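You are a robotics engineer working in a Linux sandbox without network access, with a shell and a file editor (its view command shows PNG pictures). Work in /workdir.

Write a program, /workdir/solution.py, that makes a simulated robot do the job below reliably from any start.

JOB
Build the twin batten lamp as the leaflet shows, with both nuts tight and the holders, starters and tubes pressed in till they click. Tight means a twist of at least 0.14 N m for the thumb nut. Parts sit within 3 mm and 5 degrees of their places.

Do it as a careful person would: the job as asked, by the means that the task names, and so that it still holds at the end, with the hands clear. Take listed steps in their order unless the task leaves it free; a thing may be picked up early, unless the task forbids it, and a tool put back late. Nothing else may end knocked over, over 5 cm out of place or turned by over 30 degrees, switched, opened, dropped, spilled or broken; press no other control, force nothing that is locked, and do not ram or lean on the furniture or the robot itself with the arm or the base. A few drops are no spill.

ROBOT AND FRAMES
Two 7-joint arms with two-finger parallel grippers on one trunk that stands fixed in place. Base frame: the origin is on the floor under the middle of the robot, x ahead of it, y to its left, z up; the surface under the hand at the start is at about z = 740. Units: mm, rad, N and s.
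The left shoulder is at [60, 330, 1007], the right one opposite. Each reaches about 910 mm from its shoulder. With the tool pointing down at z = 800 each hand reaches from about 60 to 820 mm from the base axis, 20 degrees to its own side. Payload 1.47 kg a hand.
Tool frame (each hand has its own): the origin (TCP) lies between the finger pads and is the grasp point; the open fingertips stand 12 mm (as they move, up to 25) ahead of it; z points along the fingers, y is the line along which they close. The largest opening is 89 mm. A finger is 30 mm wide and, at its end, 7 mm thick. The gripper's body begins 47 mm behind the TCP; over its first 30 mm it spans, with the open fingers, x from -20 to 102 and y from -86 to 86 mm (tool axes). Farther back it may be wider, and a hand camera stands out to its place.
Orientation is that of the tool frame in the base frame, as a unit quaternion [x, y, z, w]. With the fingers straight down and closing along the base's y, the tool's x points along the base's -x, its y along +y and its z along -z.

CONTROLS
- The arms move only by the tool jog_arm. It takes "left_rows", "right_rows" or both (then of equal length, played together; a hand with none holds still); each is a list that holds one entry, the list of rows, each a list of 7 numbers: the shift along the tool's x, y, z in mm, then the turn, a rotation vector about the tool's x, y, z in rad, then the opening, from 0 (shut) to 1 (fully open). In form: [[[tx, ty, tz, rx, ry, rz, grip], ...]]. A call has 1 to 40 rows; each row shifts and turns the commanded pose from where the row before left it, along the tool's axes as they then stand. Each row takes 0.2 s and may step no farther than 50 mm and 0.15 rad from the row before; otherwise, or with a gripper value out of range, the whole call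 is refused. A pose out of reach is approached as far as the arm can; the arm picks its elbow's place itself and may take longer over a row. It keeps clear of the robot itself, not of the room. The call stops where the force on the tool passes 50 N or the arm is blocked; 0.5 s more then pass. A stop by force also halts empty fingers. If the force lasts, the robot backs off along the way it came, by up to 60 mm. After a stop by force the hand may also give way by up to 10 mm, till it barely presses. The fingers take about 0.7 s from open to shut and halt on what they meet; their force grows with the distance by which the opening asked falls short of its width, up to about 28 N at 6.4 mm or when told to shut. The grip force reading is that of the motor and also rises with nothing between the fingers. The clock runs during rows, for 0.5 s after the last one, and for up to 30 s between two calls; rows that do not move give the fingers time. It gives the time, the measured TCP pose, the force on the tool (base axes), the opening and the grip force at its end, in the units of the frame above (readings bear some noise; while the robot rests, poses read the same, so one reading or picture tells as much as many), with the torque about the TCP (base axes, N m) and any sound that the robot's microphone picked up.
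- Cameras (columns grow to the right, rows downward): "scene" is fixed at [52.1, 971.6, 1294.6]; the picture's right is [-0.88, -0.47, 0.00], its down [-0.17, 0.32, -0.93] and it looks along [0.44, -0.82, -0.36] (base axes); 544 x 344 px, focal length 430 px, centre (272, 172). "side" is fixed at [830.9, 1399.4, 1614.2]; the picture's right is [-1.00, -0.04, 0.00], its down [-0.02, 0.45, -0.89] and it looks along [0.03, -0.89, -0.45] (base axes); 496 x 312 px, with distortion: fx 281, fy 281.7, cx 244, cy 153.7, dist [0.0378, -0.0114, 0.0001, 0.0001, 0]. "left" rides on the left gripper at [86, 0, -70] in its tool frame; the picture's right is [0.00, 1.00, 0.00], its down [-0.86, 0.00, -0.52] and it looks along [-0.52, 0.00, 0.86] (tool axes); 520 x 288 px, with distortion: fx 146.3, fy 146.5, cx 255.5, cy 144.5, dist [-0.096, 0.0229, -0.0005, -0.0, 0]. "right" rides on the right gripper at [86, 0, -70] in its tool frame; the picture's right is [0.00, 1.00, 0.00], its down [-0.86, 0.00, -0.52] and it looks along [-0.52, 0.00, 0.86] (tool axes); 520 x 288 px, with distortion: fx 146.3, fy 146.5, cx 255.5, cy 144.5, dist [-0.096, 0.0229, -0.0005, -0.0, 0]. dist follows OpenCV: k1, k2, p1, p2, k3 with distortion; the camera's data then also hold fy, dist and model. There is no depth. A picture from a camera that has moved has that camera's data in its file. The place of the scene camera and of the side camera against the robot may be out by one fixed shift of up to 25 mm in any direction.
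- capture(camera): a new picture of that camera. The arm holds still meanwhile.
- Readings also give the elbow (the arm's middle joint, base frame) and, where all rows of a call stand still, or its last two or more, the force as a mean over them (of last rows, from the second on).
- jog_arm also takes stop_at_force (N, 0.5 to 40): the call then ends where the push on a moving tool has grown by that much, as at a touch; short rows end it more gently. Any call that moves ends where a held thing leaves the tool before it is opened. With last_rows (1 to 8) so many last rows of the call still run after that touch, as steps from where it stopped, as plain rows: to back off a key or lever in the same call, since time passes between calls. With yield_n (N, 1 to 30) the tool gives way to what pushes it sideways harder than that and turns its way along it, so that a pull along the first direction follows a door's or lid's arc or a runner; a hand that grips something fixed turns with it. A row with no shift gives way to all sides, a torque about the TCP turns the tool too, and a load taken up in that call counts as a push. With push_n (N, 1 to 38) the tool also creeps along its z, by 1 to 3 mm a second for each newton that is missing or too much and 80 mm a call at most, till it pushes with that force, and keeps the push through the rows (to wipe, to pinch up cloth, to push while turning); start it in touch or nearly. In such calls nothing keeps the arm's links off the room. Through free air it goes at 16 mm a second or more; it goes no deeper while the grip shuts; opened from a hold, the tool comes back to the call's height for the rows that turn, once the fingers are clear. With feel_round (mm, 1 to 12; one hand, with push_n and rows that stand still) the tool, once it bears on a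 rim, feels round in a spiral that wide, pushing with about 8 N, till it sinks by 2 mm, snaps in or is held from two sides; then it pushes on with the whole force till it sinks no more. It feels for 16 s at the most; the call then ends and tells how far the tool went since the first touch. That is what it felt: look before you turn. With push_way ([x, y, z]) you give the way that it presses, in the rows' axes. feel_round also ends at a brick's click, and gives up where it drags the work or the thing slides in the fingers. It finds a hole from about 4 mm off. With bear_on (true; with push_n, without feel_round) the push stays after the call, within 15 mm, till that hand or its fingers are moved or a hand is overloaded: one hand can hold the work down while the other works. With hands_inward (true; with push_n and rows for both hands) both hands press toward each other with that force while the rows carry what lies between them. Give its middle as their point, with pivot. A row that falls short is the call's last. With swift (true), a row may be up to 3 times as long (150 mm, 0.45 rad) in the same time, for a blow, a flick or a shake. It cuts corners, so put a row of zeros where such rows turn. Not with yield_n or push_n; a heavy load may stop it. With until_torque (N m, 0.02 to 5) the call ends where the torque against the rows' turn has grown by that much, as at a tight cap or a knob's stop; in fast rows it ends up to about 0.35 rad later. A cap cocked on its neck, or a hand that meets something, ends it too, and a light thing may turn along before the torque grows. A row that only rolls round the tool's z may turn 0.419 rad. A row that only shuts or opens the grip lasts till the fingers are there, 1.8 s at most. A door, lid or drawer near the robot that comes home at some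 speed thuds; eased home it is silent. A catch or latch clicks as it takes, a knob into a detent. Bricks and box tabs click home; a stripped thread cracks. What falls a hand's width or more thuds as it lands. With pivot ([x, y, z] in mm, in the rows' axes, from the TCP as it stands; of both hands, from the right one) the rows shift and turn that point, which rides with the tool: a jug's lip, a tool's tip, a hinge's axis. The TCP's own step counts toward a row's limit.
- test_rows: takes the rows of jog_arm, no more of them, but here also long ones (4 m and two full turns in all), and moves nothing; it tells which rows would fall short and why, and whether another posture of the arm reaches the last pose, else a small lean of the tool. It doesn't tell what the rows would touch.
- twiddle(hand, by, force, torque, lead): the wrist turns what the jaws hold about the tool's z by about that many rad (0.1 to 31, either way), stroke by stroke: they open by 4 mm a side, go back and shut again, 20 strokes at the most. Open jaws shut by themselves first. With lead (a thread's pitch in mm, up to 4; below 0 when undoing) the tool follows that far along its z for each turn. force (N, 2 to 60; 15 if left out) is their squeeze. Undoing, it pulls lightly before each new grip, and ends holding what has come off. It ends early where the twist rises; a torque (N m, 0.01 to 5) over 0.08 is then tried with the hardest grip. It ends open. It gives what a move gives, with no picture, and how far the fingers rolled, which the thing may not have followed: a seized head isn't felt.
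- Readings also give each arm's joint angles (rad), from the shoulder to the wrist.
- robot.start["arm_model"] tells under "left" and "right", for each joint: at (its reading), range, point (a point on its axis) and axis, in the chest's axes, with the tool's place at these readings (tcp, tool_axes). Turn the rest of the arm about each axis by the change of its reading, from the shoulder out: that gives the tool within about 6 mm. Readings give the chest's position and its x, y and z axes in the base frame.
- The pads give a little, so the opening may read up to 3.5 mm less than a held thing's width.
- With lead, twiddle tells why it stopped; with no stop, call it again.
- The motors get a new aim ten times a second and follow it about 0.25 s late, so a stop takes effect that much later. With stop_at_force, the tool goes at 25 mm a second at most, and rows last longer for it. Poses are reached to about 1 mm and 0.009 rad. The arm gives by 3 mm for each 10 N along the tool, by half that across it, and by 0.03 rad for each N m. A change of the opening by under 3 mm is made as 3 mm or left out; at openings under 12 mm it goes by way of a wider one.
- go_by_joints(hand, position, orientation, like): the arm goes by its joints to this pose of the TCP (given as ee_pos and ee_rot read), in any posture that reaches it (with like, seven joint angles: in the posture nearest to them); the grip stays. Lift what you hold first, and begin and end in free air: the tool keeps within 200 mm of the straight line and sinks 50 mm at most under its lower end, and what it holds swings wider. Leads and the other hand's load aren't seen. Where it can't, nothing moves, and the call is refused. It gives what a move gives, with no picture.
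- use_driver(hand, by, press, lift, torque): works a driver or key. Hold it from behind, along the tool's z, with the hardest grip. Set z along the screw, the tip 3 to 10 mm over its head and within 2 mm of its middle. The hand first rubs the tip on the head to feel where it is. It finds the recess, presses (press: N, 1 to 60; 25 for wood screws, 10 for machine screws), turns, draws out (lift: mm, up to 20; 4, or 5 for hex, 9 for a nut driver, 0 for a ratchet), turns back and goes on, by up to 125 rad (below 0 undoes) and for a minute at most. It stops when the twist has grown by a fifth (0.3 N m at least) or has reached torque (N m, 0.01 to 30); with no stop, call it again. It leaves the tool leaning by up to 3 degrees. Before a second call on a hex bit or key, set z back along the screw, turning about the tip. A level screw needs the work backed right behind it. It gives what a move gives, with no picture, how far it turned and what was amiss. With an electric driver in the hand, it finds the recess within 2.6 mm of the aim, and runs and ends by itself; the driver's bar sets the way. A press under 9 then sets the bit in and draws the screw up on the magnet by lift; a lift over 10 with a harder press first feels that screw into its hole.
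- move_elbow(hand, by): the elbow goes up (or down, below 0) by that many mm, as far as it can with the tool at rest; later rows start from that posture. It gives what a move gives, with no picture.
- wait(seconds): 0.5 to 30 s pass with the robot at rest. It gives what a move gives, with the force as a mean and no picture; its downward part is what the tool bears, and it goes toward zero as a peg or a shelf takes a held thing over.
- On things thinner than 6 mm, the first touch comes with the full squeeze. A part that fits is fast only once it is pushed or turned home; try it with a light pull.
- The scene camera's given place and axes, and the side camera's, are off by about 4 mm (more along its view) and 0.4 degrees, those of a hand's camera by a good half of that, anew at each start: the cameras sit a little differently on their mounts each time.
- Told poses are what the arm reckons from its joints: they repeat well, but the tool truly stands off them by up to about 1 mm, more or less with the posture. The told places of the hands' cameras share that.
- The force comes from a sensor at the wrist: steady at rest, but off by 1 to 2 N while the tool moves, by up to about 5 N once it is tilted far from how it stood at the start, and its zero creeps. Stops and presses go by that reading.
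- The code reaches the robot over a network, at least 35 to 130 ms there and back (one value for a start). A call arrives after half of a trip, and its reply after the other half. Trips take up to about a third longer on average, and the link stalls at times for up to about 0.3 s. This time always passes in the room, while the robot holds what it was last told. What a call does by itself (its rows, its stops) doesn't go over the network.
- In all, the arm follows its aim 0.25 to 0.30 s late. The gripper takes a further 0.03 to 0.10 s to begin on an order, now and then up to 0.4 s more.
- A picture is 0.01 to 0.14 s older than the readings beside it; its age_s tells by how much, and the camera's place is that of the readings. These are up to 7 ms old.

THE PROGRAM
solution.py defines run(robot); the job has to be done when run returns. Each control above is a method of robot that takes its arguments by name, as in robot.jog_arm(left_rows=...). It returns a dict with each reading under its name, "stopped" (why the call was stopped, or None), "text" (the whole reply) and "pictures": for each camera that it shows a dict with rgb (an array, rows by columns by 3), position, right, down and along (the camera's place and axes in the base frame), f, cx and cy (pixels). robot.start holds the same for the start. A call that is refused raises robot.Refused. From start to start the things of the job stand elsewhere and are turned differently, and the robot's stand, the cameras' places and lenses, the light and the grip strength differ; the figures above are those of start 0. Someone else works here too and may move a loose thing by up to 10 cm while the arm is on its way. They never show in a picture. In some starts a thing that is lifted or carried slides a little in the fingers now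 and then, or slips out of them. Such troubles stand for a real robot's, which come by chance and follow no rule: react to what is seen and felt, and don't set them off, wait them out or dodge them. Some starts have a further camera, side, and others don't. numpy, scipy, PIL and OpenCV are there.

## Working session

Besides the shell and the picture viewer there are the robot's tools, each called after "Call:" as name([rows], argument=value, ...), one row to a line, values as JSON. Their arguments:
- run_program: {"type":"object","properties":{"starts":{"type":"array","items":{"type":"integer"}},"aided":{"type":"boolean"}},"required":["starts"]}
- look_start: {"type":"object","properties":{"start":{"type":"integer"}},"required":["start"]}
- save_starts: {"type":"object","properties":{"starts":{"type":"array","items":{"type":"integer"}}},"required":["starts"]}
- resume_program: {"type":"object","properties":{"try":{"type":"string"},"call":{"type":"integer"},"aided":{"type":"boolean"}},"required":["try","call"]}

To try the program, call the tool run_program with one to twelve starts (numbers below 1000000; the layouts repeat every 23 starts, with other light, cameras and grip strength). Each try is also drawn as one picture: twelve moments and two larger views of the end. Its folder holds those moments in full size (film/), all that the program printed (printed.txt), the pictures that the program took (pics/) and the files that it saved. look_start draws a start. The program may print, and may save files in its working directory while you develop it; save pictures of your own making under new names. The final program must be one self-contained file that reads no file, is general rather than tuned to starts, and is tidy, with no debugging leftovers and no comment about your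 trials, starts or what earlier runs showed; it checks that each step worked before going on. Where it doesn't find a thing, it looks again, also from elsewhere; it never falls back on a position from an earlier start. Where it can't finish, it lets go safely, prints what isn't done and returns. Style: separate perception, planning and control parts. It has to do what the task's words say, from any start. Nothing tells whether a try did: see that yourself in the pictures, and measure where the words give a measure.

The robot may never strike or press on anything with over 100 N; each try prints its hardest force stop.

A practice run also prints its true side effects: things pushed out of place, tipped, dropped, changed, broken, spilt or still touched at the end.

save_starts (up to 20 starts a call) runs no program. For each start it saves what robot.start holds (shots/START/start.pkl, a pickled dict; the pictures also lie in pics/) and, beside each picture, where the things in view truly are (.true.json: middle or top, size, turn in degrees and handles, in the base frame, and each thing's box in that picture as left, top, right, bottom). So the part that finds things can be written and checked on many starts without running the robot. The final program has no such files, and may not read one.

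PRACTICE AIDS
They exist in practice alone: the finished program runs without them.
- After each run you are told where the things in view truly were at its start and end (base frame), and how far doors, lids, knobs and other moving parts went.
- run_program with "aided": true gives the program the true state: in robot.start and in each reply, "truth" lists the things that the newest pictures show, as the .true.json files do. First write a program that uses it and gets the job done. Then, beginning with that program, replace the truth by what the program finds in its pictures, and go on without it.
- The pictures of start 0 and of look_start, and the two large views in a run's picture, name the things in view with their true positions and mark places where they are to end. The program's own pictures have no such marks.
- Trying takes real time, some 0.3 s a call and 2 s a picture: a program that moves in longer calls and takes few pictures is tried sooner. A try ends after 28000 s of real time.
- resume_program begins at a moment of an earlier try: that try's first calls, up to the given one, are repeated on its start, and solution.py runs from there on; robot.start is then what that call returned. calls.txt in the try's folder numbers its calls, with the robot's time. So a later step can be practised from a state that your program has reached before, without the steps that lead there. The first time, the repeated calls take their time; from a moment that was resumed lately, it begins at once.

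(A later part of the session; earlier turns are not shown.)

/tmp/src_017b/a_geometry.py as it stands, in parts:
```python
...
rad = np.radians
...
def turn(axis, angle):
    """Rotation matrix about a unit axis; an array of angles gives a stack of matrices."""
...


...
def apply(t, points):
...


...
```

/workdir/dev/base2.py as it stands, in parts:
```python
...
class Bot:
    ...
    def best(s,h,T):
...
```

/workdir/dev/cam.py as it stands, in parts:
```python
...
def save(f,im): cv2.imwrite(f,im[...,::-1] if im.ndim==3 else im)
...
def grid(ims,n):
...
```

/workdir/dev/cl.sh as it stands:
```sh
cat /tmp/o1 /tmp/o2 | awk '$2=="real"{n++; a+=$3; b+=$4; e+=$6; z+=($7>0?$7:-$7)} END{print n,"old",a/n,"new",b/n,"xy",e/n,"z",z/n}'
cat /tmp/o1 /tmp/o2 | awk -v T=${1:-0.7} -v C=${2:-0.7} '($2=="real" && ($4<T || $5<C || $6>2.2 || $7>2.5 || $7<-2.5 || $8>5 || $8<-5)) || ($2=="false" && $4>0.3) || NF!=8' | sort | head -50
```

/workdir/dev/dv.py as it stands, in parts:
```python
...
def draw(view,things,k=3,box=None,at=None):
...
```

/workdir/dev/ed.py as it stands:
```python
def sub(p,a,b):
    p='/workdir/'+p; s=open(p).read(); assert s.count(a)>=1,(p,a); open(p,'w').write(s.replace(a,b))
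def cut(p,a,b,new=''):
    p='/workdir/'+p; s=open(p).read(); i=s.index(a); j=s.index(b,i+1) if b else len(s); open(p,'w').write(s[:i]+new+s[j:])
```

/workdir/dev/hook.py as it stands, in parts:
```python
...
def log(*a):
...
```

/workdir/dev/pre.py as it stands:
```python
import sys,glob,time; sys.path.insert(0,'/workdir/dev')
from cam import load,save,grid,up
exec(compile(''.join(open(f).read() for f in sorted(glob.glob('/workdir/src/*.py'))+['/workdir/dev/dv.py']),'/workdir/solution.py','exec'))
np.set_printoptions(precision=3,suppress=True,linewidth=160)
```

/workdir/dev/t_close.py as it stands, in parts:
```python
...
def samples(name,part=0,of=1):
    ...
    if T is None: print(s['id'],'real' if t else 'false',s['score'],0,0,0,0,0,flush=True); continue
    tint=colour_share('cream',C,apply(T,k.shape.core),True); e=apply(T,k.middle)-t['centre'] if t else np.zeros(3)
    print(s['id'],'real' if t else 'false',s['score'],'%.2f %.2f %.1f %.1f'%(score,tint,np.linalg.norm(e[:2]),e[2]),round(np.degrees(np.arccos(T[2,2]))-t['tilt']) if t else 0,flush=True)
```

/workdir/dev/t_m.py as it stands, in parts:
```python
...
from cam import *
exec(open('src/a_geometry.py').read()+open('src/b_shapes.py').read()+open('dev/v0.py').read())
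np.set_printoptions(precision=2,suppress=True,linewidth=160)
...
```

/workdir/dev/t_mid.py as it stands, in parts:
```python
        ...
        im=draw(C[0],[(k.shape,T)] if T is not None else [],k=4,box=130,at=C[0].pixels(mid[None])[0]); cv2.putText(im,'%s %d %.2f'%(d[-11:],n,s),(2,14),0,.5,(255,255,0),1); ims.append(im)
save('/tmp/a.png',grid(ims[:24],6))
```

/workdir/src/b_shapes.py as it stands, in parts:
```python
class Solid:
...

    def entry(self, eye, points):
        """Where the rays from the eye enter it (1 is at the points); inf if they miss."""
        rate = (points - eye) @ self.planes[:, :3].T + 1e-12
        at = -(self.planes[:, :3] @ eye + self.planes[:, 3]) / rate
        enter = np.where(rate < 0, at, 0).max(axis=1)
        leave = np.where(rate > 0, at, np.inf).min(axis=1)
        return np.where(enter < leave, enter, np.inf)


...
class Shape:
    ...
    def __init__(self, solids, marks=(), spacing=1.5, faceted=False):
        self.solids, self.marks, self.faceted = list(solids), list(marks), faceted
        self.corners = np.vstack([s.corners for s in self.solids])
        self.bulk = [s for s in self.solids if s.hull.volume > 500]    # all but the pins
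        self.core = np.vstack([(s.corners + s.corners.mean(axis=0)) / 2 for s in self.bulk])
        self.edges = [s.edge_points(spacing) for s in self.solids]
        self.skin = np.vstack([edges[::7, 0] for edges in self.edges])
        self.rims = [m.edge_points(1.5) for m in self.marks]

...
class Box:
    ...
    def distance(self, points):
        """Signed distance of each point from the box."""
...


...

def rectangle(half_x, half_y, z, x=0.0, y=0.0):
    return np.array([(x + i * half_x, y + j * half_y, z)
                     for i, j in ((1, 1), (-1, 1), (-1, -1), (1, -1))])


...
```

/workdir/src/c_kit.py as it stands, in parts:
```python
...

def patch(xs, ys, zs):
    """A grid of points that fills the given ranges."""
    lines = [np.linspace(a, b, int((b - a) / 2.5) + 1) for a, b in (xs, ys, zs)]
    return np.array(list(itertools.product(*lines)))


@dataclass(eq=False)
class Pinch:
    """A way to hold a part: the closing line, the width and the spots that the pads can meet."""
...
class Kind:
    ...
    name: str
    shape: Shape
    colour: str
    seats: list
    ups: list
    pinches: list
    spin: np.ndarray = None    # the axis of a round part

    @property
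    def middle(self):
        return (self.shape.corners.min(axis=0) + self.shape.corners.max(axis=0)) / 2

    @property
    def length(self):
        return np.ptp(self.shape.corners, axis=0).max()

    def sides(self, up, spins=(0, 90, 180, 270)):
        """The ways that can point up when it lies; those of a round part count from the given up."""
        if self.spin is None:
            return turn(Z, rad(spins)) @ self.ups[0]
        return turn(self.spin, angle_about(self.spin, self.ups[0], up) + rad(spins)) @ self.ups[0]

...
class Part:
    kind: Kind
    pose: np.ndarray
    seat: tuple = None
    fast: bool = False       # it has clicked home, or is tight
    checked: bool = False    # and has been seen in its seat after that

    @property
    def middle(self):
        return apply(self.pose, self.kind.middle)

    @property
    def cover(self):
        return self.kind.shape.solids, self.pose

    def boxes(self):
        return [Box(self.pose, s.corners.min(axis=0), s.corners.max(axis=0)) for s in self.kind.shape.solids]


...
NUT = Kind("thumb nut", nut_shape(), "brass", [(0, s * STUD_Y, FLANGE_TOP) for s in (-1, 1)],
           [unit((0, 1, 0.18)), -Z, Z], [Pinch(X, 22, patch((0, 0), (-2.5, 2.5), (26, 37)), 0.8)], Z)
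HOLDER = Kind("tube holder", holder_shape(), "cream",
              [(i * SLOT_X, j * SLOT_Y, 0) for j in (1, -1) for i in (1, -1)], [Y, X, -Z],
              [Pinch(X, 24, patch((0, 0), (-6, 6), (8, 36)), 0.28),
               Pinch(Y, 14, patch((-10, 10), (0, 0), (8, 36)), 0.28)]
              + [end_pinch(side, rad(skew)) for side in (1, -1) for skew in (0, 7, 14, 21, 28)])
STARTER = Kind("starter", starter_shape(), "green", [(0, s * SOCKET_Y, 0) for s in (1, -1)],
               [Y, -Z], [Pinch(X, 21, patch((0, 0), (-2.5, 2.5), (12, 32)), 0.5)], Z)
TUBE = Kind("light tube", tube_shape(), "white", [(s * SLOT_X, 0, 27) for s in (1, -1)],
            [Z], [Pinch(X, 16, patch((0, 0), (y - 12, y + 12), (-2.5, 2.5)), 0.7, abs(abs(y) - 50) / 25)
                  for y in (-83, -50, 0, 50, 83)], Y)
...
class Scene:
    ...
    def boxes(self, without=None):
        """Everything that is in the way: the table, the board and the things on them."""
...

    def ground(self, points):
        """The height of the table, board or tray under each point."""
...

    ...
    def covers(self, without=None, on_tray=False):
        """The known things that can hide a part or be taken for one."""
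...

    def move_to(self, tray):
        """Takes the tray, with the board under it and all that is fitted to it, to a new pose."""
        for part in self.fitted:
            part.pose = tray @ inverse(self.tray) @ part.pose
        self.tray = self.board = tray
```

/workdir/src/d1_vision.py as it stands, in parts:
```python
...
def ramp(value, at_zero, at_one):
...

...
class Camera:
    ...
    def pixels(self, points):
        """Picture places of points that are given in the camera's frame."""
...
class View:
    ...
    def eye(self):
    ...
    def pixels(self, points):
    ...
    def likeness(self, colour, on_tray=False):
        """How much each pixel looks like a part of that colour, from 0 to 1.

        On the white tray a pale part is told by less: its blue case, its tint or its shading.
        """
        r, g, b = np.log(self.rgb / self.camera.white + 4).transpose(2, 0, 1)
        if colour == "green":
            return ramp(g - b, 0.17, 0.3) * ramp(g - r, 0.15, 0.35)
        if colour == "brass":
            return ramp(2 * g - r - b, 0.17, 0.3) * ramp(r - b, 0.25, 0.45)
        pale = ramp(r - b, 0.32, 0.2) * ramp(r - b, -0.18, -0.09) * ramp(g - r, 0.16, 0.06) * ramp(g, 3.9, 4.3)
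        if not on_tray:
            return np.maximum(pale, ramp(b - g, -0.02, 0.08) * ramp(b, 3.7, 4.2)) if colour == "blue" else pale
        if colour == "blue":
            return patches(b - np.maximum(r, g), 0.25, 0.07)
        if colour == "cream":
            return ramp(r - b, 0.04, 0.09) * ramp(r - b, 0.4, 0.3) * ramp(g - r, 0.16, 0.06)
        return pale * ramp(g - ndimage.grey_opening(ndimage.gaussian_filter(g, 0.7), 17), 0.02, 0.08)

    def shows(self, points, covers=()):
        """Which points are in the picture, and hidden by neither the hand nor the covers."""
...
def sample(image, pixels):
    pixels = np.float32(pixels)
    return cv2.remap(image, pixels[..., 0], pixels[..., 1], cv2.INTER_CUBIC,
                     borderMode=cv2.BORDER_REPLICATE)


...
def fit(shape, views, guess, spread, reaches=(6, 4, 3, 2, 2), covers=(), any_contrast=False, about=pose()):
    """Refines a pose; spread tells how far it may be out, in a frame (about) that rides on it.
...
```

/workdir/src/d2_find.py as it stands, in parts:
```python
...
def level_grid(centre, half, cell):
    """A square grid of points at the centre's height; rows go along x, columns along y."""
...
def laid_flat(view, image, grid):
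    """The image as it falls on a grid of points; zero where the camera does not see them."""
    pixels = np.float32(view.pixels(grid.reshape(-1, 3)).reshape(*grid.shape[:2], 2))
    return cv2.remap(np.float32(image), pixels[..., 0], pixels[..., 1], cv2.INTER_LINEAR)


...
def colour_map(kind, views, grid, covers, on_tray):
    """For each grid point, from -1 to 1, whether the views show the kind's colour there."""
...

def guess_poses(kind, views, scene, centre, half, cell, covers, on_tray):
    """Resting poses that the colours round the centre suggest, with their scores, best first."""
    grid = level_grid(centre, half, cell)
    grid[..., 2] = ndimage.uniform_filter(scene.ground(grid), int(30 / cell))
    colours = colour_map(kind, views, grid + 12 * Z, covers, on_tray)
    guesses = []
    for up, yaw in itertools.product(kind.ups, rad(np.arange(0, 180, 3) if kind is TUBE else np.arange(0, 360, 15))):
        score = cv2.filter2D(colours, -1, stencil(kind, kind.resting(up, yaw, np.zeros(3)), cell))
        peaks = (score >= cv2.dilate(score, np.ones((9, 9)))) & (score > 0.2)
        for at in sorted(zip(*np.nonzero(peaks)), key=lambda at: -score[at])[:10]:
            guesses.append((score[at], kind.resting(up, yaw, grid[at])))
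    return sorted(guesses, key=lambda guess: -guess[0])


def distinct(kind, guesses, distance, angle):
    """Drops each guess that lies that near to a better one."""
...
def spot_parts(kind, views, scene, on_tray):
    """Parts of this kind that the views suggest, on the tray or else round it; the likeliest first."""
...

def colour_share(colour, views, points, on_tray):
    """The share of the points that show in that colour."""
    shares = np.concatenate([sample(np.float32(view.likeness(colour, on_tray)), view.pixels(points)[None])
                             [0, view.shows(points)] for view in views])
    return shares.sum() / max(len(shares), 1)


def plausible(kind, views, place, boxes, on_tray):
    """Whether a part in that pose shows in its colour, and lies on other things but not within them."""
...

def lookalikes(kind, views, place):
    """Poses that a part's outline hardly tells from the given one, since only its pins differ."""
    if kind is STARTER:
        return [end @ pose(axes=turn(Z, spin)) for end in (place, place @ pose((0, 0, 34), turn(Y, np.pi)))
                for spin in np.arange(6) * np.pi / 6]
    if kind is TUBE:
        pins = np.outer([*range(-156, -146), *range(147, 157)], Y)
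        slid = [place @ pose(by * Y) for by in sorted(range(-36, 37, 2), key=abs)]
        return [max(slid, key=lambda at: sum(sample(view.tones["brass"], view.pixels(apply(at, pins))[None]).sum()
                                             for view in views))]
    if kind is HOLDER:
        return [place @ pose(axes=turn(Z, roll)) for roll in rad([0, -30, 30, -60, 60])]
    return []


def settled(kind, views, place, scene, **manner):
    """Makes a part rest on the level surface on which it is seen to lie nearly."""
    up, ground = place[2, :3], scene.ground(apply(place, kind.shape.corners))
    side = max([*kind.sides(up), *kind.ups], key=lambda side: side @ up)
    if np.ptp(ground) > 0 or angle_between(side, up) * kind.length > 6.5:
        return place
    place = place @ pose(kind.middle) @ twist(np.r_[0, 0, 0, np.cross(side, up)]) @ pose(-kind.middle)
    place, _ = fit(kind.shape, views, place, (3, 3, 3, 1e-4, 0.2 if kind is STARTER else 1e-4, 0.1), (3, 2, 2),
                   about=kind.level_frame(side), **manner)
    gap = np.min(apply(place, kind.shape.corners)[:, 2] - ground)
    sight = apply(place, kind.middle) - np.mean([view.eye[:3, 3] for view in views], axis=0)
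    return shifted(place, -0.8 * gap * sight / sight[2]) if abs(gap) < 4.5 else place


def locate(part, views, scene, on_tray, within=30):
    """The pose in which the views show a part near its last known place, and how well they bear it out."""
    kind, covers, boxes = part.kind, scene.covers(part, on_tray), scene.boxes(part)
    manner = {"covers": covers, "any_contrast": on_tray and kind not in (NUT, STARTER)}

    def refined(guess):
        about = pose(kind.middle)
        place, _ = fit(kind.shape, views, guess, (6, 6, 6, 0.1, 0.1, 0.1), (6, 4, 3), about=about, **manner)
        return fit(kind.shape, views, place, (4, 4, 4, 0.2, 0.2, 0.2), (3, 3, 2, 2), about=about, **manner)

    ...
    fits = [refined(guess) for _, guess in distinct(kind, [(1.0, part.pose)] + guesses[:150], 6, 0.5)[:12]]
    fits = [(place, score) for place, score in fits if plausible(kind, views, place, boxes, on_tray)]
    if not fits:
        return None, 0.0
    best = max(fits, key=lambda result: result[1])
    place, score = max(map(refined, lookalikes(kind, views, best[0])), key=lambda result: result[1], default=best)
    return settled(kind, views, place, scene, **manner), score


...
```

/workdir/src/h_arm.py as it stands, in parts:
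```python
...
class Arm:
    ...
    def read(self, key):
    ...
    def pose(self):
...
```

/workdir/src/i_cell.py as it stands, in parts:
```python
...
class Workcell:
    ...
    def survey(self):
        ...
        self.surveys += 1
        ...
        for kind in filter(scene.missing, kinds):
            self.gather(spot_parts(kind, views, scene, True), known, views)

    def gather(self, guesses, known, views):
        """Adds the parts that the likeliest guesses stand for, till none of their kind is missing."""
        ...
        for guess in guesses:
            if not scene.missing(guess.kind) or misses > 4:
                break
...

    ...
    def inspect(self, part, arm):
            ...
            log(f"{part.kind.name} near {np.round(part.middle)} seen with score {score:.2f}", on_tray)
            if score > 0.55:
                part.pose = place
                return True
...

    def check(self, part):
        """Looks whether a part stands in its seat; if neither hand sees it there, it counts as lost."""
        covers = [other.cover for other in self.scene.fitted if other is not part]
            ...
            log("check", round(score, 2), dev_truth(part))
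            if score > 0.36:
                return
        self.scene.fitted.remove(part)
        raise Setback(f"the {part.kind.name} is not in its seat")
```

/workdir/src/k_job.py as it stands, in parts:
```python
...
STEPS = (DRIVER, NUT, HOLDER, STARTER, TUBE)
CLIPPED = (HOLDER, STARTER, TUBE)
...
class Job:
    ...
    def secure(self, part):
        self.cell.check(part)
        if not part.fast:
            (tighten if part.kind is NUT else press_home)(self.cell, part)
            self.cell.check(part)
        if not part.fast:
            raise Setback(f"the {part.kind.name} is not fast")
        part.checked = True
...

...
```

```bash
cd /workdir; sh dev/cl.sh 0.75 -1 | grep -v false; cat > /tmp/t.py <<'E'
exec(open('/workdir/dev/t_close.py').read()); last=None
for s,k,C,p,sc,t in samples('holder'):
    if not t: continue
    v=C[0]; c=np.array(t['centre']); px=v.pixels(c+patch((-6,6),(-6,6),(5,5))); h=np.percentile(sample(v.rgb,px[None])[0],70,axis=0)
    top=apply(sc.tray,patch((-55,-25),(-140,140),(0,0))[::5]); top=top[v.shows(top)]
    if len(top)<10: continue
    top=top[np.argsort(np.linalg.norm(top-c,axis=1))[:40]]; w=np.median(sample(v.rgb,v.pixels(top)[None])[0],axis=0)
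    f=lambda a: np.log(a/v.camera.white+4)@[1,0,-1]
    r=s['id'].split(':')[0]
    if r!=last: print('\n',r,end=''); n=0
    last=r; n+=1
    if n<6: print(' | %d %.2f %d %.2f'%(h.max(),f(h),w.max(),f(w)),end='')
E
OMP_NUM_THREADS=1 python3 /tmp/t.py
```

```text
219 old 0.890228 new 0.892055 xy 0.689954 z 0.70137
016s14:321 real 0.77 0.73 0.98 0.2 -0.5 1
017s13:84 real 0.77 0.74 1.00 0.4 -1.2 -1
017s18:76 real 0.84 0.70 0.98 0.8 -1.4 1
017s19:453 real 0.74 0.74 1.00 0.5 -0.4 0
017s7:81 real 0.35 0.41 0.85 9.0 12.0 71

 016s1 | 144 0.16 133 0.02 | 151 0.14 153 0.01 | 243 0.10 229 -0.01 | 140 0.14 194 -0.00 | 142 0.14 152 -0.00
 016s10 | 250 0.02 208 -0.00 | 255 -0.06 206 0.01 | 228 0.09 220 -0.00 | 228 0.10 228 -0.01 | 203 0.14 145 0.25
 016s11 | 228 0.09 226 -0.01 | 254 -0.04 247 -0.01 | 181 0.14 226 -0.01
 016s12 | 173 0.13 201 -0.00 | 169 0.15 140 0.01 | 235 0.10 133 0.02 | 232 0.07 207 -0.00 | 239 0.07 213 -0.00
 016s14 | 174 0.14 255 -0.02 | 185 0.13 245 -0.02 | 254 0.06 193 0.01 | 231 0.06 230 -0.01
 016s2 | 221 0.13 225 -0.01 | 225 0.04 194 -0.00 | 236 0.09 235 0.00 | 233 0.10 237 -0.00 | 230 0.10 227 0.00
 016s3 | 254 0.00 251 -0.01 | 227 0.10 225 -0.01 | 130 0.18 206 -0.01 | 255 0.05 233 -0.01 | 240 0.06 210 -0.01
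 016s4 | 136 0.15 232 -0.01 | 169 0.13 220 -0.01 | 176 0.12 180 0.00 | 170 0.12 209 0.00 | 255 0.04 237 -0.01
 016s5 | 202 0.13 180 -0.00 | 255 0.07 236 -0.00
 016s6 | 232 0.04 209 -0.01 | 244 0.01 230 -0.01 | 248 -0.00 220 0.04 | 196 0.13 154 0.00
 016s8 | 196 0.13 190 -0.01 | 132 0.19 204 0.00 | 192 0.13 204 -0.00 | 181 0.15 216 -0.01 | 203 0.10 193 -0.00
 016s9 | 193 0.13 246 -0.00 | 193 0.13 170 0.01 | 175 0.14 211 -0.00 | 249 0.07 240 -0.01 | 255 0.07 254 -0.01
 017s13 | 242 0.08 222 -0.00 | 182 0.14 168 0.03
 017s15 | 185 0.14 226 0.00
 017s16 | 255 0.02 231 -0.01 | 144 0.15 215 -0.01 | 168 0.13 219 -0.01 | 219 0.08 203 -0.01 | 149 0.15 206 -0.00
 017s17 | 255 0.01 248 -0.00 | 255 0.06 235 -0.00 | 244 0.10 230 -0.00 | 234 0.09 216 -0.00 | 220 0.12 232 -0.00
 017s18 | 216 0.13 197 0.01 | 247 0.09 247 -0.01 | 222 0.12 213 -0.00 | 217 0.12 221 0.00 | 161 0.15 191 -0.00
 017s19 | 181 0.14 163 0.01 | 180 0.14 170 0.01 | 158 0.13 151 0.01 | 177 0.14 160 0.01 | 255 0.03 239 -0.00
 017s20 | 224 0.07 197 -0.00 | 246 0.07 221 -0.00 | 246 0.09 181 0.00 | 210 0.07 172 0.00 | 156 0.13 226 -0.00
 017s21 | 216 0.13 192 0.01 | 255 -0.03 251 -0.01 | 255 0.04 237 -0.01 | 201 0.14 179 -0.00
 017s22 | 181 0.14 210 0.00 | 167 0.14 144 0.01 | 224 0.09 228 -0.01 | 166 0.13 193 0.00 | 247 0.09 235 -0.01
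 017s7 | 187 0.13 228 0.00 | 173 0.14 175 0.01 | 255 0.00 254 0.00 | 255 0.00 254 -0.00 | 255 -0.00 254 -0.00
```

```bash
cd /workdir; python3 - <<'E'
exec(open('/workdir/dev/ed.py').read())
sub('src/b_shapes.py','''        self.core = np.vstack([(s.corners + s.corners.mean(axis=0)) / 2 for s in self.bulk])
''','''        self.core = np.vstack([s.inner_points(2.5)[::7] for s in self.bulk])
''')
sub('src/b_shapes.py','''    def entry(self''','''    def inner_points(self, depth):
        points = patch(*zip(self.corners.min(axis=0), self.corners.max(axis=0)))
        return points[np.all(points @ self.planes[:, :3].T + self.planes[:, 3] < -depth, axis=1)]

    def entry(self''')
s=open('/workdir/src/c_kit.py').read(); i=s.index('def patch('); j=s.index('@dataclass(eq=False)\nclass Pinch'); p=s[i:j]
open('/workdir/src/c_kit.py','w').write(s[:i]+s[j:]); sub('src/b_shapes.py','def rectangle(',p+'def rectangle(')
cut('src/d2_find.py','def colour_share(','def lookalikes(','''def colour_share(colour, views, points, covers, on_tray):
    """The share of the points that show in that colour, where no known thing can lend it to them."""
    shares = np.concatenate([sample(np.float32(view.likeness(colour, on_tray)), view.pixels(points)[None])
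                             [0, view.shows(2 * points - view.eye[:3, 3], covers)] for view in views])
    return shares.sum() / max(len(shares), 0.8 * len(points))


def supported(kind, place, boxes):
    """Whether a part in that pose lies on other things, and not within them."""
    sunk = np.min([box.distance(apply(place, kind.shape.core)) for box in boxes], axis=0) < -1
    return sunk.mean() < 0.2 and min(box.distance(apply(place, kind.shape.skin)).min() for box in boxes) < 9


''')
sub('src/d2_find.py','''    fits = [(place, score) for place, score in fits if plausible(kind, views, place, boxes, on_tray)]
''','''    fits = [(place, score) for place, score in fits if supported(kind, place, boxes)
            and colour_share(kind.colour, views, apply(place, kind.shape.core), covers, on_tray) > 0.5]
''')
sub('dev/t_close.py',"colour_share('cream',C,apply(T,k.shape.core),True)","colour_share(k.colour,C,apply(T,k.shape.core),sc.covers(None,s['on']),s['on'])")
E
cat > /tmp/t.py <<'E'
exec(open('/workdir/dev/t_close.py').read()); print([len(k.shape.core) for k in STEPS])
for s,k,C,p,sc,t in samples('holder'):
    if s['id']!='017s7:81': continue
    print(s['c'],t)
    G=guess_poses(k,C,sc,p.middle,63,1.5,sc.covers(),False)
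    for sco,T in distinct(k,G[:150],6,.5)[:12]: print(round(sco,2),apply(T,k.middle),T[:3,2])
    g=level_grid(p.middle,63,1.5); g[...,2]=sc.ground(g)+12; m=colour_map(k,C,g,sc.covers(),False)
    a=[np.uint8(v.rgb) for v in C]+[np.repeat(np.uint8(255*v.likeness('cream'))[...,None],3,2) for v in C]
    save('/tmp/a.png',grid(a,2))
E
OMP_NUM_THREADS=1 python3 /tmp/t.py
```

```text
[338, 20, 48, 50, 203]
[442. -57. 748.] {'name': 'tube holder', 'centre': [443.0, -57.0, 747.0], 'size': [14.0, 24.0, 47.0], 'yaw': -117.0, 'tilt': 90, 'foot_top_z': [740.0, 754.0]}
0.76 [443.5   -58.5   748.651] [-0.259 -0.966  0.   ]
0.56 [448.    -58.5   753.651] [0. 1. 0.]
0.54 [439.    -55.5   753.651] [0.259 0.966 0.   ]
0.54 [443.5   -51.    765.151] [ 0.  0. -1.]
0.54 [443.5   -51.    765.151] [ 0.  0. -1.]
0.54 [446.5   -46.5   765.151] [ 0.  0. -1.]
0.54 [446.5   -46.5   765.151] [ 0.  0. -1.]
0.53 [439.    -54.    753.651] [-0.5   -0.866  0.   ]
0.52 [442.    -46.5   765.151] [ 0.  0. -1.]
0.52 [442.    -46.5   765.151] [ 0.  0. -1.]
0.52 [442.    -46.5   765.151] [ 0.  0. -1.]
0.52 [442.    -46.5   765.151] [ 0.  0. -1.]
```

View /tmp/a.png

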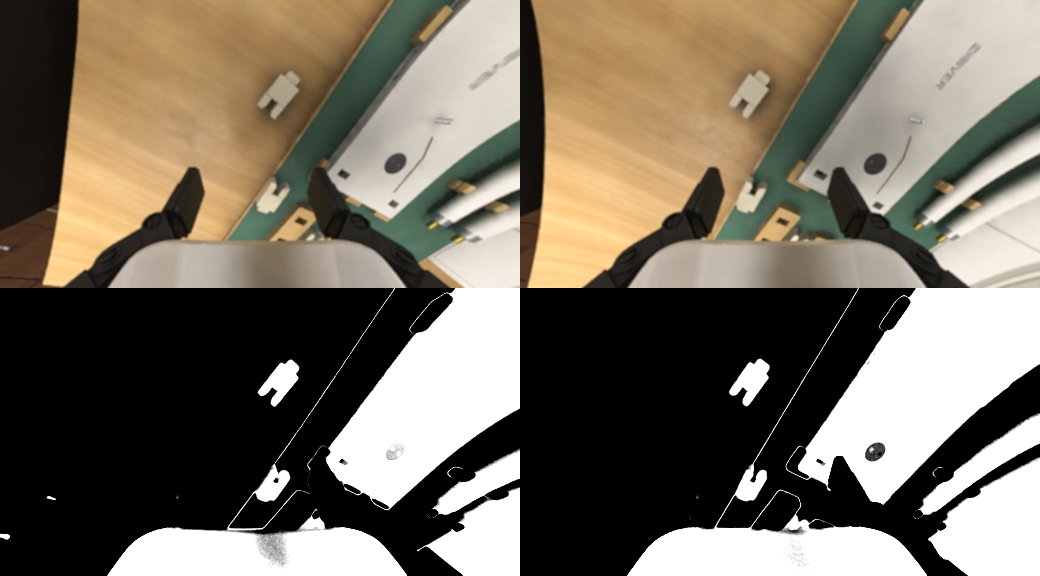

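```bash
cd /workdir; cat > /tmp/t.py <<'E'
exec(open('/workdir/dev/t_close.py').read())
for s,k,C,p,sc,t in samples('holder'):
    if s['id']!='017s7:81': continue
    print([v.eye[:3,3] for v in C])
    G=guess_poses(k,C,sc,p.middle,63,1.5,sc.covers(),False); T=G[0][1]; ims=[draw(v,[(k.shape,T)],k=5,box=180) for v in C]
    for sp,r in (((6,6,6,.1,.1,.1),(6,4,3)),((4,4,4,.2,.2,.2),(3,3,2,2))):
        T,sco=fit(k.shape,C,T,sp,r,sc.covers(),about=pose(k.middle)); print(sco,apply(T,k.middle),T[:3,2],supported(k,T,sc.boxes())); ims+=[draw(v,[(k.shape,T)],k=5,box=180) for v in C]
    save('/tmp/a.png',grid(ims[::2]+ims[1::2],3))
E
OMP_NUM_THREADS=1 python3 /tmp/t.py; awk '$1>=77 && $1<=81' runs/017_start7/spy.txt | cut -c1-200
```

```text
[array([419.903, -69.229, 905.46 ]), array([464.328, -44.895, 905.695])]
0.8914744481104115 [443.17  -56.929 743.831] [-0.141 -0.99  -0.02 ] False
0.8922626291991387 [443.188 -56.944 743.741] [-0.141 -0.99  -0.017] False
77 capture right
78 go_b r 117.2 rt142 [456.2, -130.0, 815.5] F [-0.3, -0.7, 0.2] w 88.8 {'dq': 0.01, 'q': [0.0, 0.194, 0.398, 2.307, 0.197, 0.689, -1.857]} 
79 capture right
80 jog_ r 118.3 rt145 [500.4, -105.6, 815.6] F [-0.1, -0.4, 0.3] w 88.8  
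81 capture right
```

View /tmp/a.png

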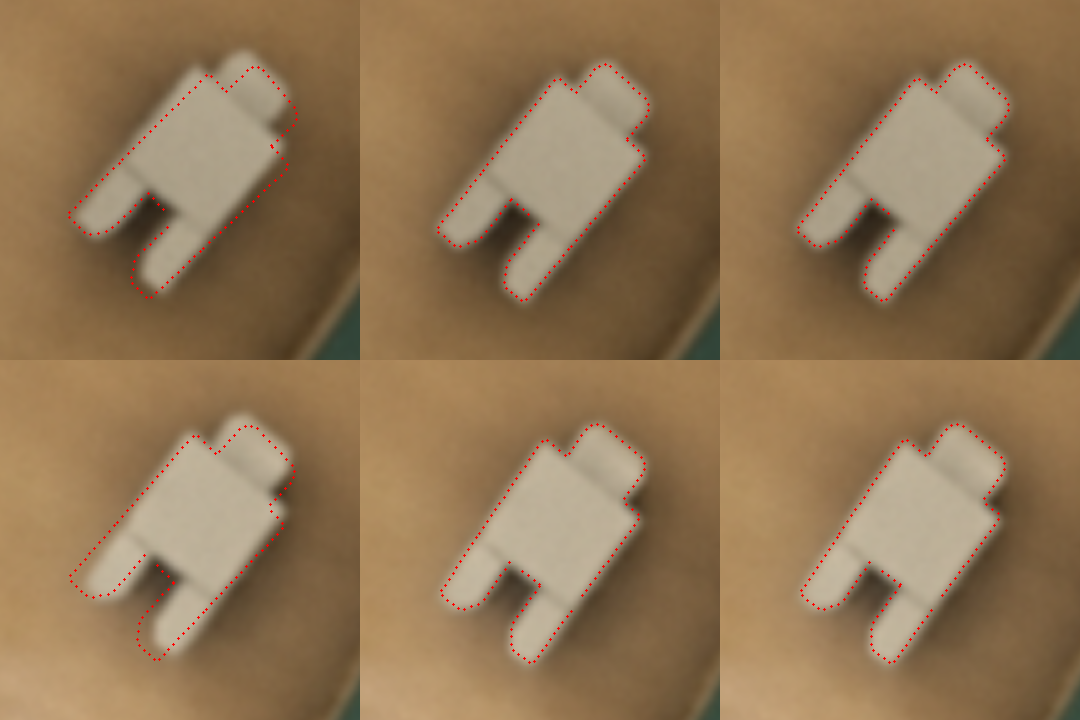

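```bash
cd /workdir; python3 - <<'E'
exec(open('/workdir/dev/ed.py').read())
sub('src/d2_find.py','box.distance(apply(place, kind.shape.core)) for','box.distance(apply(place, kind.shape.core) + 4 * Z) for')
sub('src/d2_find.py','if abs(gap) < 4.5 else','if -7.5 < gap < 4.5 else')
E
export OMP_NUM_THREADS=1; for k in holder nut; do (timeout 280 python3 dev/t_close.py $k 0 2 > /tmp/o1 2>&1 & timeout 280 python3 dev/t_close.py $k 1 2 > /tmp/o2 2>&1; wait); sh dev/cl.sh 0.66 0.75 | grep -v "false.* 0.[3-7]. "; done
```

```text
219 old 0.890228 new 0.894247 xy 0.648858 z 0.649772
016s11:77 real 0.93 0.93 0.51 0.7 0.7 0
97 old 0.735258 new 0.76 xy 0.956701 z 0.646392
017s18:115 real 0.63 0.63 1.00 1.4 -0.7 -1
017s18:180 real 0.64 0.64 1.00 1.7 -0.2 -1
017s22:195 real 0.76 0.76 1.00 1.1 5.3 -5
017s22:56 real 0.52 0.48 1.00 2.0 -0.9 5
017s7:55 real 0.75 0.62 0.92 0.6 -0.1 0
```

```bash
cd /workdir; export OMP_NUM_THREADS=1; for k in starter driver light; do (timeout 280 python3 dev/t_close.py $k 0 2 > /tmp/o1 2>&1 & timeout 280 python3 dev/t_close.py $k 1 2 > /tmp/o2 2>&1; wait); echo $k;  cat /tmp/o1 /tmp/o2 | awk '{$8=0; print}' > /tmp/o3; mv /tmp/o3 /tmp/o1; : > /tmp/o2; sh dev/cl.sh 0.56 0.75 ; done
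```

```text
starter
144 old 0.724792 new 0.727361 xy 0.730556 z 0.634722
016s11:450 real 0.33 0.29 0.50 3.3 3.8 0
016s5:441 real 0.0 0.27 0.50 2.2 -3.8 0
017s15:60 real 0.53 0.53 0.98 0.3 0.8 0
017s16:62 real 0.51 0.51 0.99 0.5 -0.3 0
017s19:555 real 0.51 0.51 0.97 1.2 0.0 0
017s7:368 real 0.45 0.45 0.99 0.6 2.0 0
017s7:456 real 0.52 0.52 1.00 0.7 2.4 0
017s7:61 real 0.52 0.53 0.98 2.3 0.6 0
017s7:65 real 0.45 0.46 0.99 0.6 1.1 0
driver
44 old 0.789545 new 0.79 xy 0.670455 z 0.502273
light
97 old 0.760619 new 0.779381 xy 1.3567 z 1.44227
016s10:513 real 0.93 0.93 1.00 3.0 0.7 0
016s11:469 real 0.82 0.84 1.00 2.5 1.0 0
016s11:473 real 0.82 0.76 1.00 12.5 0.4 0
016s12:905 real 0.93 0.93 1.00 3.1 0.8 0
016s14:458 real 0.87 0.76 1.00 9.6 -2.2 0
016s2:40 real 0.83 0.81 1.00 2.4 -1.7 0
016s4:47 real 0.78 0.78 1.00 0.2 -3.0 0
016s4:787 real 0.93 0.90 1.00 25.3 1.9 0
016s9:462 real 0.94 0.93 1.00 1.6 -3.0 0
017s13:193 real 0.71 0.77 1.00 1.6 -6.7 0
017s16:545 real 0.84 0.81 1.00 0.6 -2.6 0
017s20:545 real 0.84 0.77 1.00 0.5 -2.8 0
017s20:577 real 0.0 0 0 0 0 0
017s20:582 real 0.0 0 0 0 0 0
017s20:661 real 0.0 0 0 0 0 0
017s21:600 real 0.0 0 0 0 0 0
017s22:594 false 0.0 0.58 0.70 0.0 0.0 0
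017s22:649 false 0.0 0.34 0.64 0.0 0.0 0
017s7:733 false 0.0 0.76 1.00 0.0 0.0 0
017s7:737 real 0.0 0 0 0 0 0
017s7:793 real 0.0 0 0 0 0 0
```

```bash
cd /workdir; python3 - <<'E'
exec(open('/workdir/dev/ed.py').read())
cut('src/d2_find.py','def lookalikes(','def settled(','''def lookalikes(kind, views, place):
    """Poses that a part's outline hardly tells from the given one: spun, rolled or slid along itself."""
    if kind is STARTER:
        return [end @ pose(axes=turn(Z, spin)) for end in (place, place @ pose((0, 0, 34), turn(Y, np.pi)))
                for spin in rad(np.arange(0, 180, 30))]
    if kind is HOLDER:
        return [place @ pose(axes=turn(Z, roll)) for roll in rad([-30, 30, -60, 60])]
    if kind is TUBE:
        slides, pins = np.arange(-36, 37, 2), np.r_[-156:-146, 147:157]
        points = apply(place, np.outer(slides[:, None] + pins, Y))
        brass = sum(sample(view.likeness("brass"), view.pixels(points)[None]) for view in views)
        return [place @ pose(slides[np.argmax(brass.reshape(len(slides), -1).sum(axis=1))] * Y)]
    return []


''')
sub('src/d2_find.py','''    place, score = max(map(refined, lookalikes(kind, views, best[0])), key=lambda result: result[1], default=best)
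''','''    place, score = max([best, *map(refined, lookalikes(kind, views, best[0]))], key=lambda result: result[1])
''')
sub('src/d1_vision.py','return cv2.remap(image, pixels','return cv2.remap(np.float32(image), pixels')
sub('src/d2_find.py','sample(np.float32(view.likeness(colour, on_tray)), view','sample(view.likeness(colour, on_tray), view')
sub('src/d1_vision.py','''        if not on_tray:
            return np.maximum''','''        pale = np.maximum(pale, ramp(self.tones["pale"], 225, 240))    # highlights lose their colour
        if not on_tray:
            return np.maximum''')
sub('src/c_kit.py','''    def sides(self''','''    @property
    def vivid(self):
        """Whether its colour alone tells it from all else on the bench."""
        return self.colour in ("green", "brass")

    def sides(self''')
sub('src/d2_find.py','on_tray and kind not in (NUT, STARTER)}','on_tray and not kind.vivid}')
sub('src/i_cell.py','''            if score > 0.55:
                part.pose''','''            if score > (0.42 if part.kind.vivid else 0.55):
                part.pose''')
sub('src/i_cell.py','or misses > 4:','or misses > min(3 + self.surveys, 12):')
E
cat > dev/e_inject.py <<'E'

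def _chance(h):
    k=h.kind.name; n=DONE.get(k,0)
    if n or not h.seat or RNG.random()>{'lamp driver':.5,'thumb nut':.3,'tube holder':.2,'starter':.3,'light tube':.5}[k]: return 0.0
    DONE[k]=1; return 1.0
DONE={}; DROP['p']=_chance
E
sh dev/x.sh; python3 dev/lint.py; export OMP_NUM_THREADS=1; k=light; (timeout 280 python3 dev/t_close.py $k 0 2 > /tmp/o1 2>&1 & timeout 280 python3 dev/t_close.py $k 1 2 > /tmp/o2 2>&1; wait); cat /tmp/o1 /tmp/o2 | awk '{$8=0; print}' > /tmp/o3; mv /tmp/o3 /tmp/o1; : > /tmp/o2; sh dev/cl.sh 0.56 0.75; timeout 250 python3 dev/t_drop.py driver,nut,starter,light,holder | cut -c1-110; cat dev/fake.py | head -60
```

```text
unused [] []
97 old 0.760619 new 0.800515 xy 0.940206 z 1.4433
016s10:513 real 0.93 0.93 1.00 3.0 0.6 0
016s11:46 real 0.79 0.79 1.00 3.6 -1.0 0
016s11:469 real 0.82 0.84 1.00 2.5 1.0 0
016s12:905 real 0.93 0.93 1.00 3.1 0.8 0
016s2:40 real 0.83 0.83 1.00 2.4 -1.8 0
016s3:43 real 0.85 0.86 1.00 2.5 -1.7 0
016s4:47 real 0.78 0.78 1.00 0.2 -2.9 0
016s9:462 real 0.94 0.93 1.00 1.6 -3.0 0
017s13:193 real 0.71 0.76 1.00 0.9 -7.1 0
017s16:545 real 0.84 0.81 1.00 0.6 -2.7 0
017s20:545 real 0.84 0.85 1.00 0.4 -2.8 0
017s20:577 real 0.0 0 0 0 0 0
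017s20:582 real 0.0 0 0 0 0 0
017s20:613 real 0.86 0.87 1.00 0.5 -2.6 0
017s20:661 real 0.0 0 0 0 0 0
017s21:600 real 0.0 0 0 0 0 0
017s22:594 false 0.0 0.60 0.76 0.0 0.0 0
017s22:649 false 0.0 0.33 0.65 0.0 0.0 0
017s7:733 false 0.0 0.85 1.00 0.0 0.0 0
017s7:737 real 0.0 0 0 0 0 0
017s7:793 real 0.0 0 0 0 0 0
15 143 river [ 20. 195.   9.] rank 0 / 9 0.72 (array([-0.3, -0.3,  0.4]), 10, 9) 1s
16 155 river [-15. 148.  14.] rank 0 / 2 0.79 (array([-0.4, -0.7,  0.4]), 1, 0) 1s
16 235 older [-157.   60.  -15.] rank 2 / 25 0.82 (array([-0.3,  0. , -1.2]), 90, 90) 2s
16 335 older [-126. -112.   -4.] rank None / 29 0.69 (array([ 0.5,  0.7, -0.4]), 180, 180) 2s
16 438 older [-101. -106.   -0.] rank 2 / 32 0.90 (array([-0.3,  0.1, -1.8]), 90, 90) 2s
16 539 arter [   0. -155.   11.] rank 0 / 1 0.53 (array([-6. , -1.8, -0.3]), 90, 90) 2s
16 644  tube [95. -4. -5.] rank 1 / 11 0.84 (array([-0.8, -0.4, -1.1]), 9, 68) 1s
17 171 b nut [ 42. 128.  19.] rank 0 / 2 0.28 (array([-3.3,  4.9, -1.2]), 180, 0) 1s
17 235 b nut [ 42. 128.  19.] rank 0 / 2 0.89 (array([ 0.1, -0.7,  0.1]), 0, 0) 1s
17 303 b nut [  3. 146.   9.] rank 0 / 1 0.80 (array([0.9, 0. , 0.7]), 80, 81) 1s
17 369 older [-83. -17.  -3.] rank 3 / 21 0.90 (array([ 0.2, -0.3, -0.5]), 90, 90) 2s
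17 442 older [-83. -17.  -3.] rank 3 / 34 0.88 (array([ 0.2, -0.4, -0.7]), 90, 90) 2s
17 493 older [-91.  94.  -7.] rank 0 / 34 0.91 (array([ 0.4,  0.2, -0.1]), 90, 90) 2s
18 176 b nut [ 13. 148.   9.] rank 0 / 2 0.84 (array([-0.2, -0.9,  0.1]), 80, 81) 1s
18 242 b nut [  9. 102.   9.] rank 0 / 4 0.77 (array([-1.2, -0.3, -0. ]), 80, 81) 1s
18 327 older [-100.  -99.   -7.] rank 2 / 29 0.87 (array([ 1.4, -0.5, -0.3]), 89, 90) 2s
19 306 older [-92. -83.  -7.] rank 2 / 30 0.88 (array([-0.7, -0.1, -2.1]), 92, 90) 2s
19 350 older [-124.   59.  -21.] rank 1 / 31 0.93 (array([-0.5,  0.4,  0.1]), 90, 90) 2s
19 392 older [-81.  59.  -7.] rank 3 / 34 0.82 (array([-1.1, -0.1,  0. ]), 90, 90) 2s
19 449 older [ -14. -201.   -2.] rank 2 / 29 0.78 (array([-0.1, -0. , -0. ]), 90, 90) 2s
19 515 older [-81. -64.  -0.] rank 3 / 32 0.79 (array([ 0.1,  0.8, -1.3]), 71, 71) 2s
19 566 arter [  38. -222.   -4.] rank 0 / 2 0.63 (array([0.1, 0.2, 0.8]), 90, 90) 2s
19 617 arter [-146. -104.  -18.] rank 0 / 2 0.73 (array([0.2, 0.1, 0.6]), 90, 90) 2s
20 422 arter [-192.   12.  -18.] rank 0 / 2 0.67 (array([-0.8,  0.8,  0.1]), 90, 90) 3s
20 474 arter [ -15. -100.   10.] rank 0 / 1 0.75 (array([-0.5,  0.3,  0.2]), 90, 90) 2s
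20 538 arter [ -6. -81.  10.] rank 0 / 1 0.61 (array([-0.2,  0.2,  0.3]), 90, 90) 2s
20 609  tube [-46.  -1.  27.] rank 1 / 13 0.59 (array([ 0. , 10.3, -2. ]), 0, 23) 2s
20 671  tube [-46.  -1.  27.] rank 1 / 15 0.61 (array([-0. , -0.1, -2.9]), 1, 23) 2s
21 454  tube [38.  0. 17.] rank 0 / 15 0.77 (array([-0.4,  0.3, -1.6]), 4, 112) 2s
21 536  tube [-46.   1.  27.] rank 1 / 18 0.55 (array([-2.4,  7.2, 15.1]), 15, 16) 2s
22 605  tube [ 28. -10.   8.] rank 0 / 13 0.74 (array([-0.1, -0.1, -0.1]), 1, 35) 2s
22 660  tube [-31.   2.  17.] rank 1 / 22 0.68 (array([-0.1, -1.7, -0. ]), 3, 4) 2s
t7 743  tube [-45.   1.  26.] rank 1 / 6 0.56 (array([-0.1,  7.3, -1. ]), 0, 23) 2s
t7 807  tube [47.  0. 26.] rank 0 / 7 0.72 (array([-0.3, -1.5, -1.8]), 11, 22) 2s
class Fake:
    class Refused(Exception): pass
    def __init__(s,n=0):
        s.start=load(f'/workdir/shots/{n}/start.pkl'); s.r=dict(s.start); s.k={h:Kinematics(s.start['arm_model'][h],pose([0,0,1007])) for h in HANDS}; s.n=0
    def go_by_joints(s,hand,position,orientation,like):
        s.n+=1; s.r['time']+=.7+np.abs(np.array(like)-s.r[hand+'_joint angles']).max()/.8
        s.r.update({hand+'_ee_pos':position,hand+'_ee_rot':orientation,hand+'_joint angles':like}); return s.r
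```

```bash
cd /workdir; export OMP_NUM_THREADS=1; python3 dev/t_drop.py starter >/dev/null; cp /tmp/a.png /tmp/b.png; sed -i 's/on_tray and not kind.vivid}/on_tray}/' src/d2_find.py; python3 dev/t_drop.py nut | cut -c1-110;  python3 dev/t_drop.py starter | cut -c1-110; python3 -c "
import cv2,numpy as np
a=cv2.imread('/tmp/a.png');b=cv2.imread('/tmp/b.png')
f=lambda a:np.hstack([cv2.resize(a[y+140:y+260,x+140:x+260],None,fx=3,fy=3) for y,x in((0,0),(400,0),(400,400))])
cv2.imwrite('/tmp/a.png',np.vstack([f(b),f(a)]))"
```

```text
17 171 b nut [ 42. 128.  19.] rank 0 / 2 0.00 False 1s
17 235 b nut [ 42. 128.  19.] rank 0 / 2 0.84 (array([ 0.2, -0.7,  0.1]), 0, 0) 1s
17 303 b nut [  3. 146.   9.] rank 0 / 1 0.80 (array([0.8, 0.1, 0.7]), 80, 81) 1s
18 176 b nut [ 13. 148.   9.] rank 0 / 2 0.80 (array([-0.2, -0.8,  0.2]), 80, 81) 1s
18 242 b nut [  9. 102.   9.] rank 0 / 4 0.78 (array([-1.2, -0.3, -0. ]), 80, 81) 1s
16 539 arter [   0. -155.   11.] rank 0 / 1 0.67 (array([ 1.2,  0.4, -0.2]), 90, 90) 2s
19 566 arter [  38. -222.   -4.] rank 0 / 2 0.63 (array([0.1, 0.2, 0.8]), 90, 90) 2s
19 617 arter [-146. -104.  -18.] rank 0 / 2 0.73 (array([0.2, 0.1, 0.6]), 90, 90) 2s
20 422 arter [-192.   12.  -18.] rank 0 / 2 0.67 (array([-0.8,  0.8,  0.1]), 90, 90) 3s
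20 474 arter [ -15. -100.   10.] rank 0 / 1 0.81 (array([-0.5,  0.3,  0.3]), 90, 90) 3s
20 538 arter [ -6. -81.  10.] rank 0 / 1 0.64 (array([-0.3,  0.3,  0.4]), 90, 90) 3s
```

View /tmp/a.png

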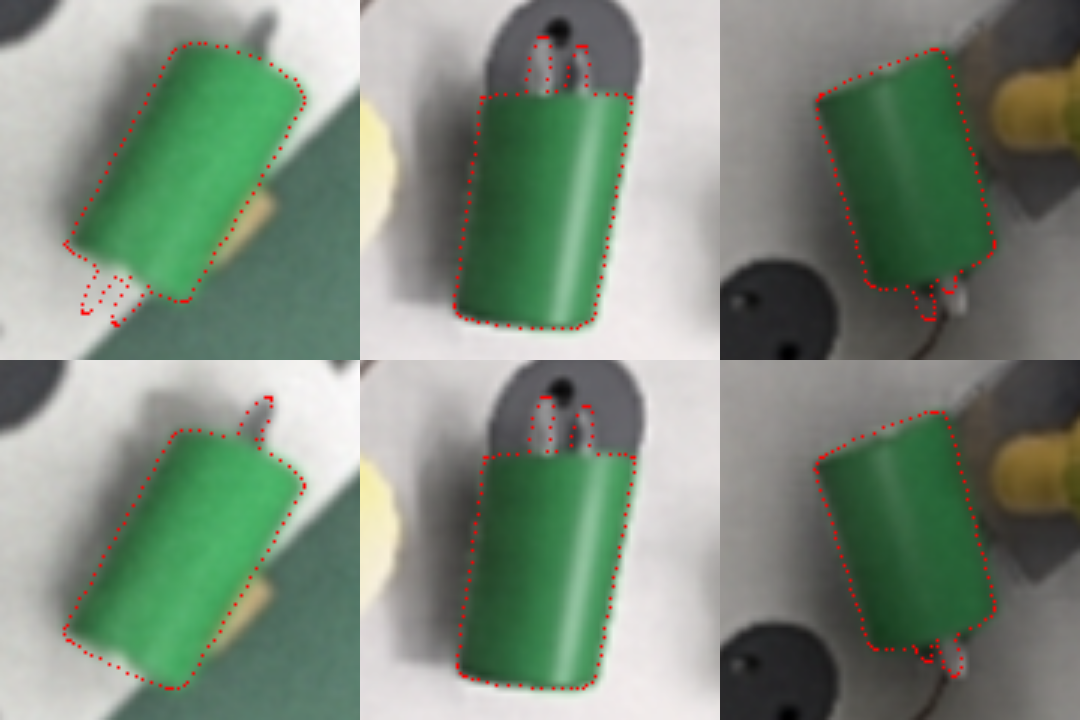

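```bash
cd /workdir; python3 - <<'E'
exec(open('/workdir/dev/ed.py').read())
sub('src/d2_find.py','''    for up, yaw in itertools.product(kind.ups, rad(np.arange(0, 180, 3) if kind is TUBE else np.arange(0, 360, 15))):
''','''    for up, yaw in stances(kind):
''')
sub('src/d2_find.py','''def guess_poses(''','''def stances(kind):
    """The ups and yaws in which a part can rest; a round one that stands on end has no yaw."""
    yaws = rad(np.arange(0, 180, 3) if kind is TUBE else np.arange(0, 360, 15))
    return [(up, yaw) for up in kind.ups for yaw in yaws if yaw == 0 or kind.spin is None or abs(up @ kind.spin) < 0.9]


def guess_poses(''')
sub('src/c_kit.py','''    def move_to(self''','''    def count_as_loose(self, part):
        self.fitted.remove(part)
        self.loose.append(Part(part.kind, part.pose))

    def move_to(self''')
sub('src/c_kit.py','''    checked: bool = False    # and has been seen in its seat after that
''','''    checked: bool = False    # and has been seen in its seat after that
    balks: int = 0           # how often it has failed to become fast
''')
sub('src/i_cell.py','''            if score > 0.36:
                return
        self.scene.fitted.remove(part)
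''','''            if score > (0.25 if part.fast else 0.36):
                return
        self.scene.count_as_loose(part)
''')
sub('src/i_cell.py','it counts as lost','it counts as loose again')
sub('src/i_cell.py','''            self.gather(spot_parts(kind, views, scene, True), known, views)
''','''            unseen = [part for part in known if part.kind is kind and part not in scene.loose]
            self.gather(unseen + spot_parts(kind, views, scene, True), known, views)
''')
sub('src/k_job.py','''        if not part.fast:
            raise Setback''','''        if not part.fast:
            part.balks += 1
            if part.balks > 1 and part.kind in CLIPPED:
                self.cell.scene.count_as_loose(part)
            raise Setback''')
E
sh dev/x.sh; python3 dev/lint.py; sh dev/x.sh dev/drop.py dev/e_inject.py; OMP_NUM_THREADS=1 python3 dev/t_drop.py nut | cut -c1-110; python3 -c "
import ast;ast.parse(open('/workdir/solution.py').read())"
```

```text
unused [] []
17 171 b nut [ 42. 128.  19.] rank 0 / 1 0.85 (array([ 0.4, -0.9,  0.2]), 0, 0) 1s
17 235 b nut [ 42. 128.  19.] rank 0 / 1 0.84 (array([ 0.2, -0.7,  0.1]), 0, 0) 1s
17 303 b nut [  3. 146.   9.] rank 0 / 1 0.80 (array([0.8, 0.1, 0.7]), 80, 81) 1s
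18 176 b nut [ 13. 148.   9.] rank 0 / 1 0.81 (array([-0.2, -0.8,  0.2]), 80, 81) 1s
18 242 b nut [  9. 102.   9.] rank 0 / 2 0.79 (array([-1.3, -0.3, -0. ]), 80, 81) 1s
```

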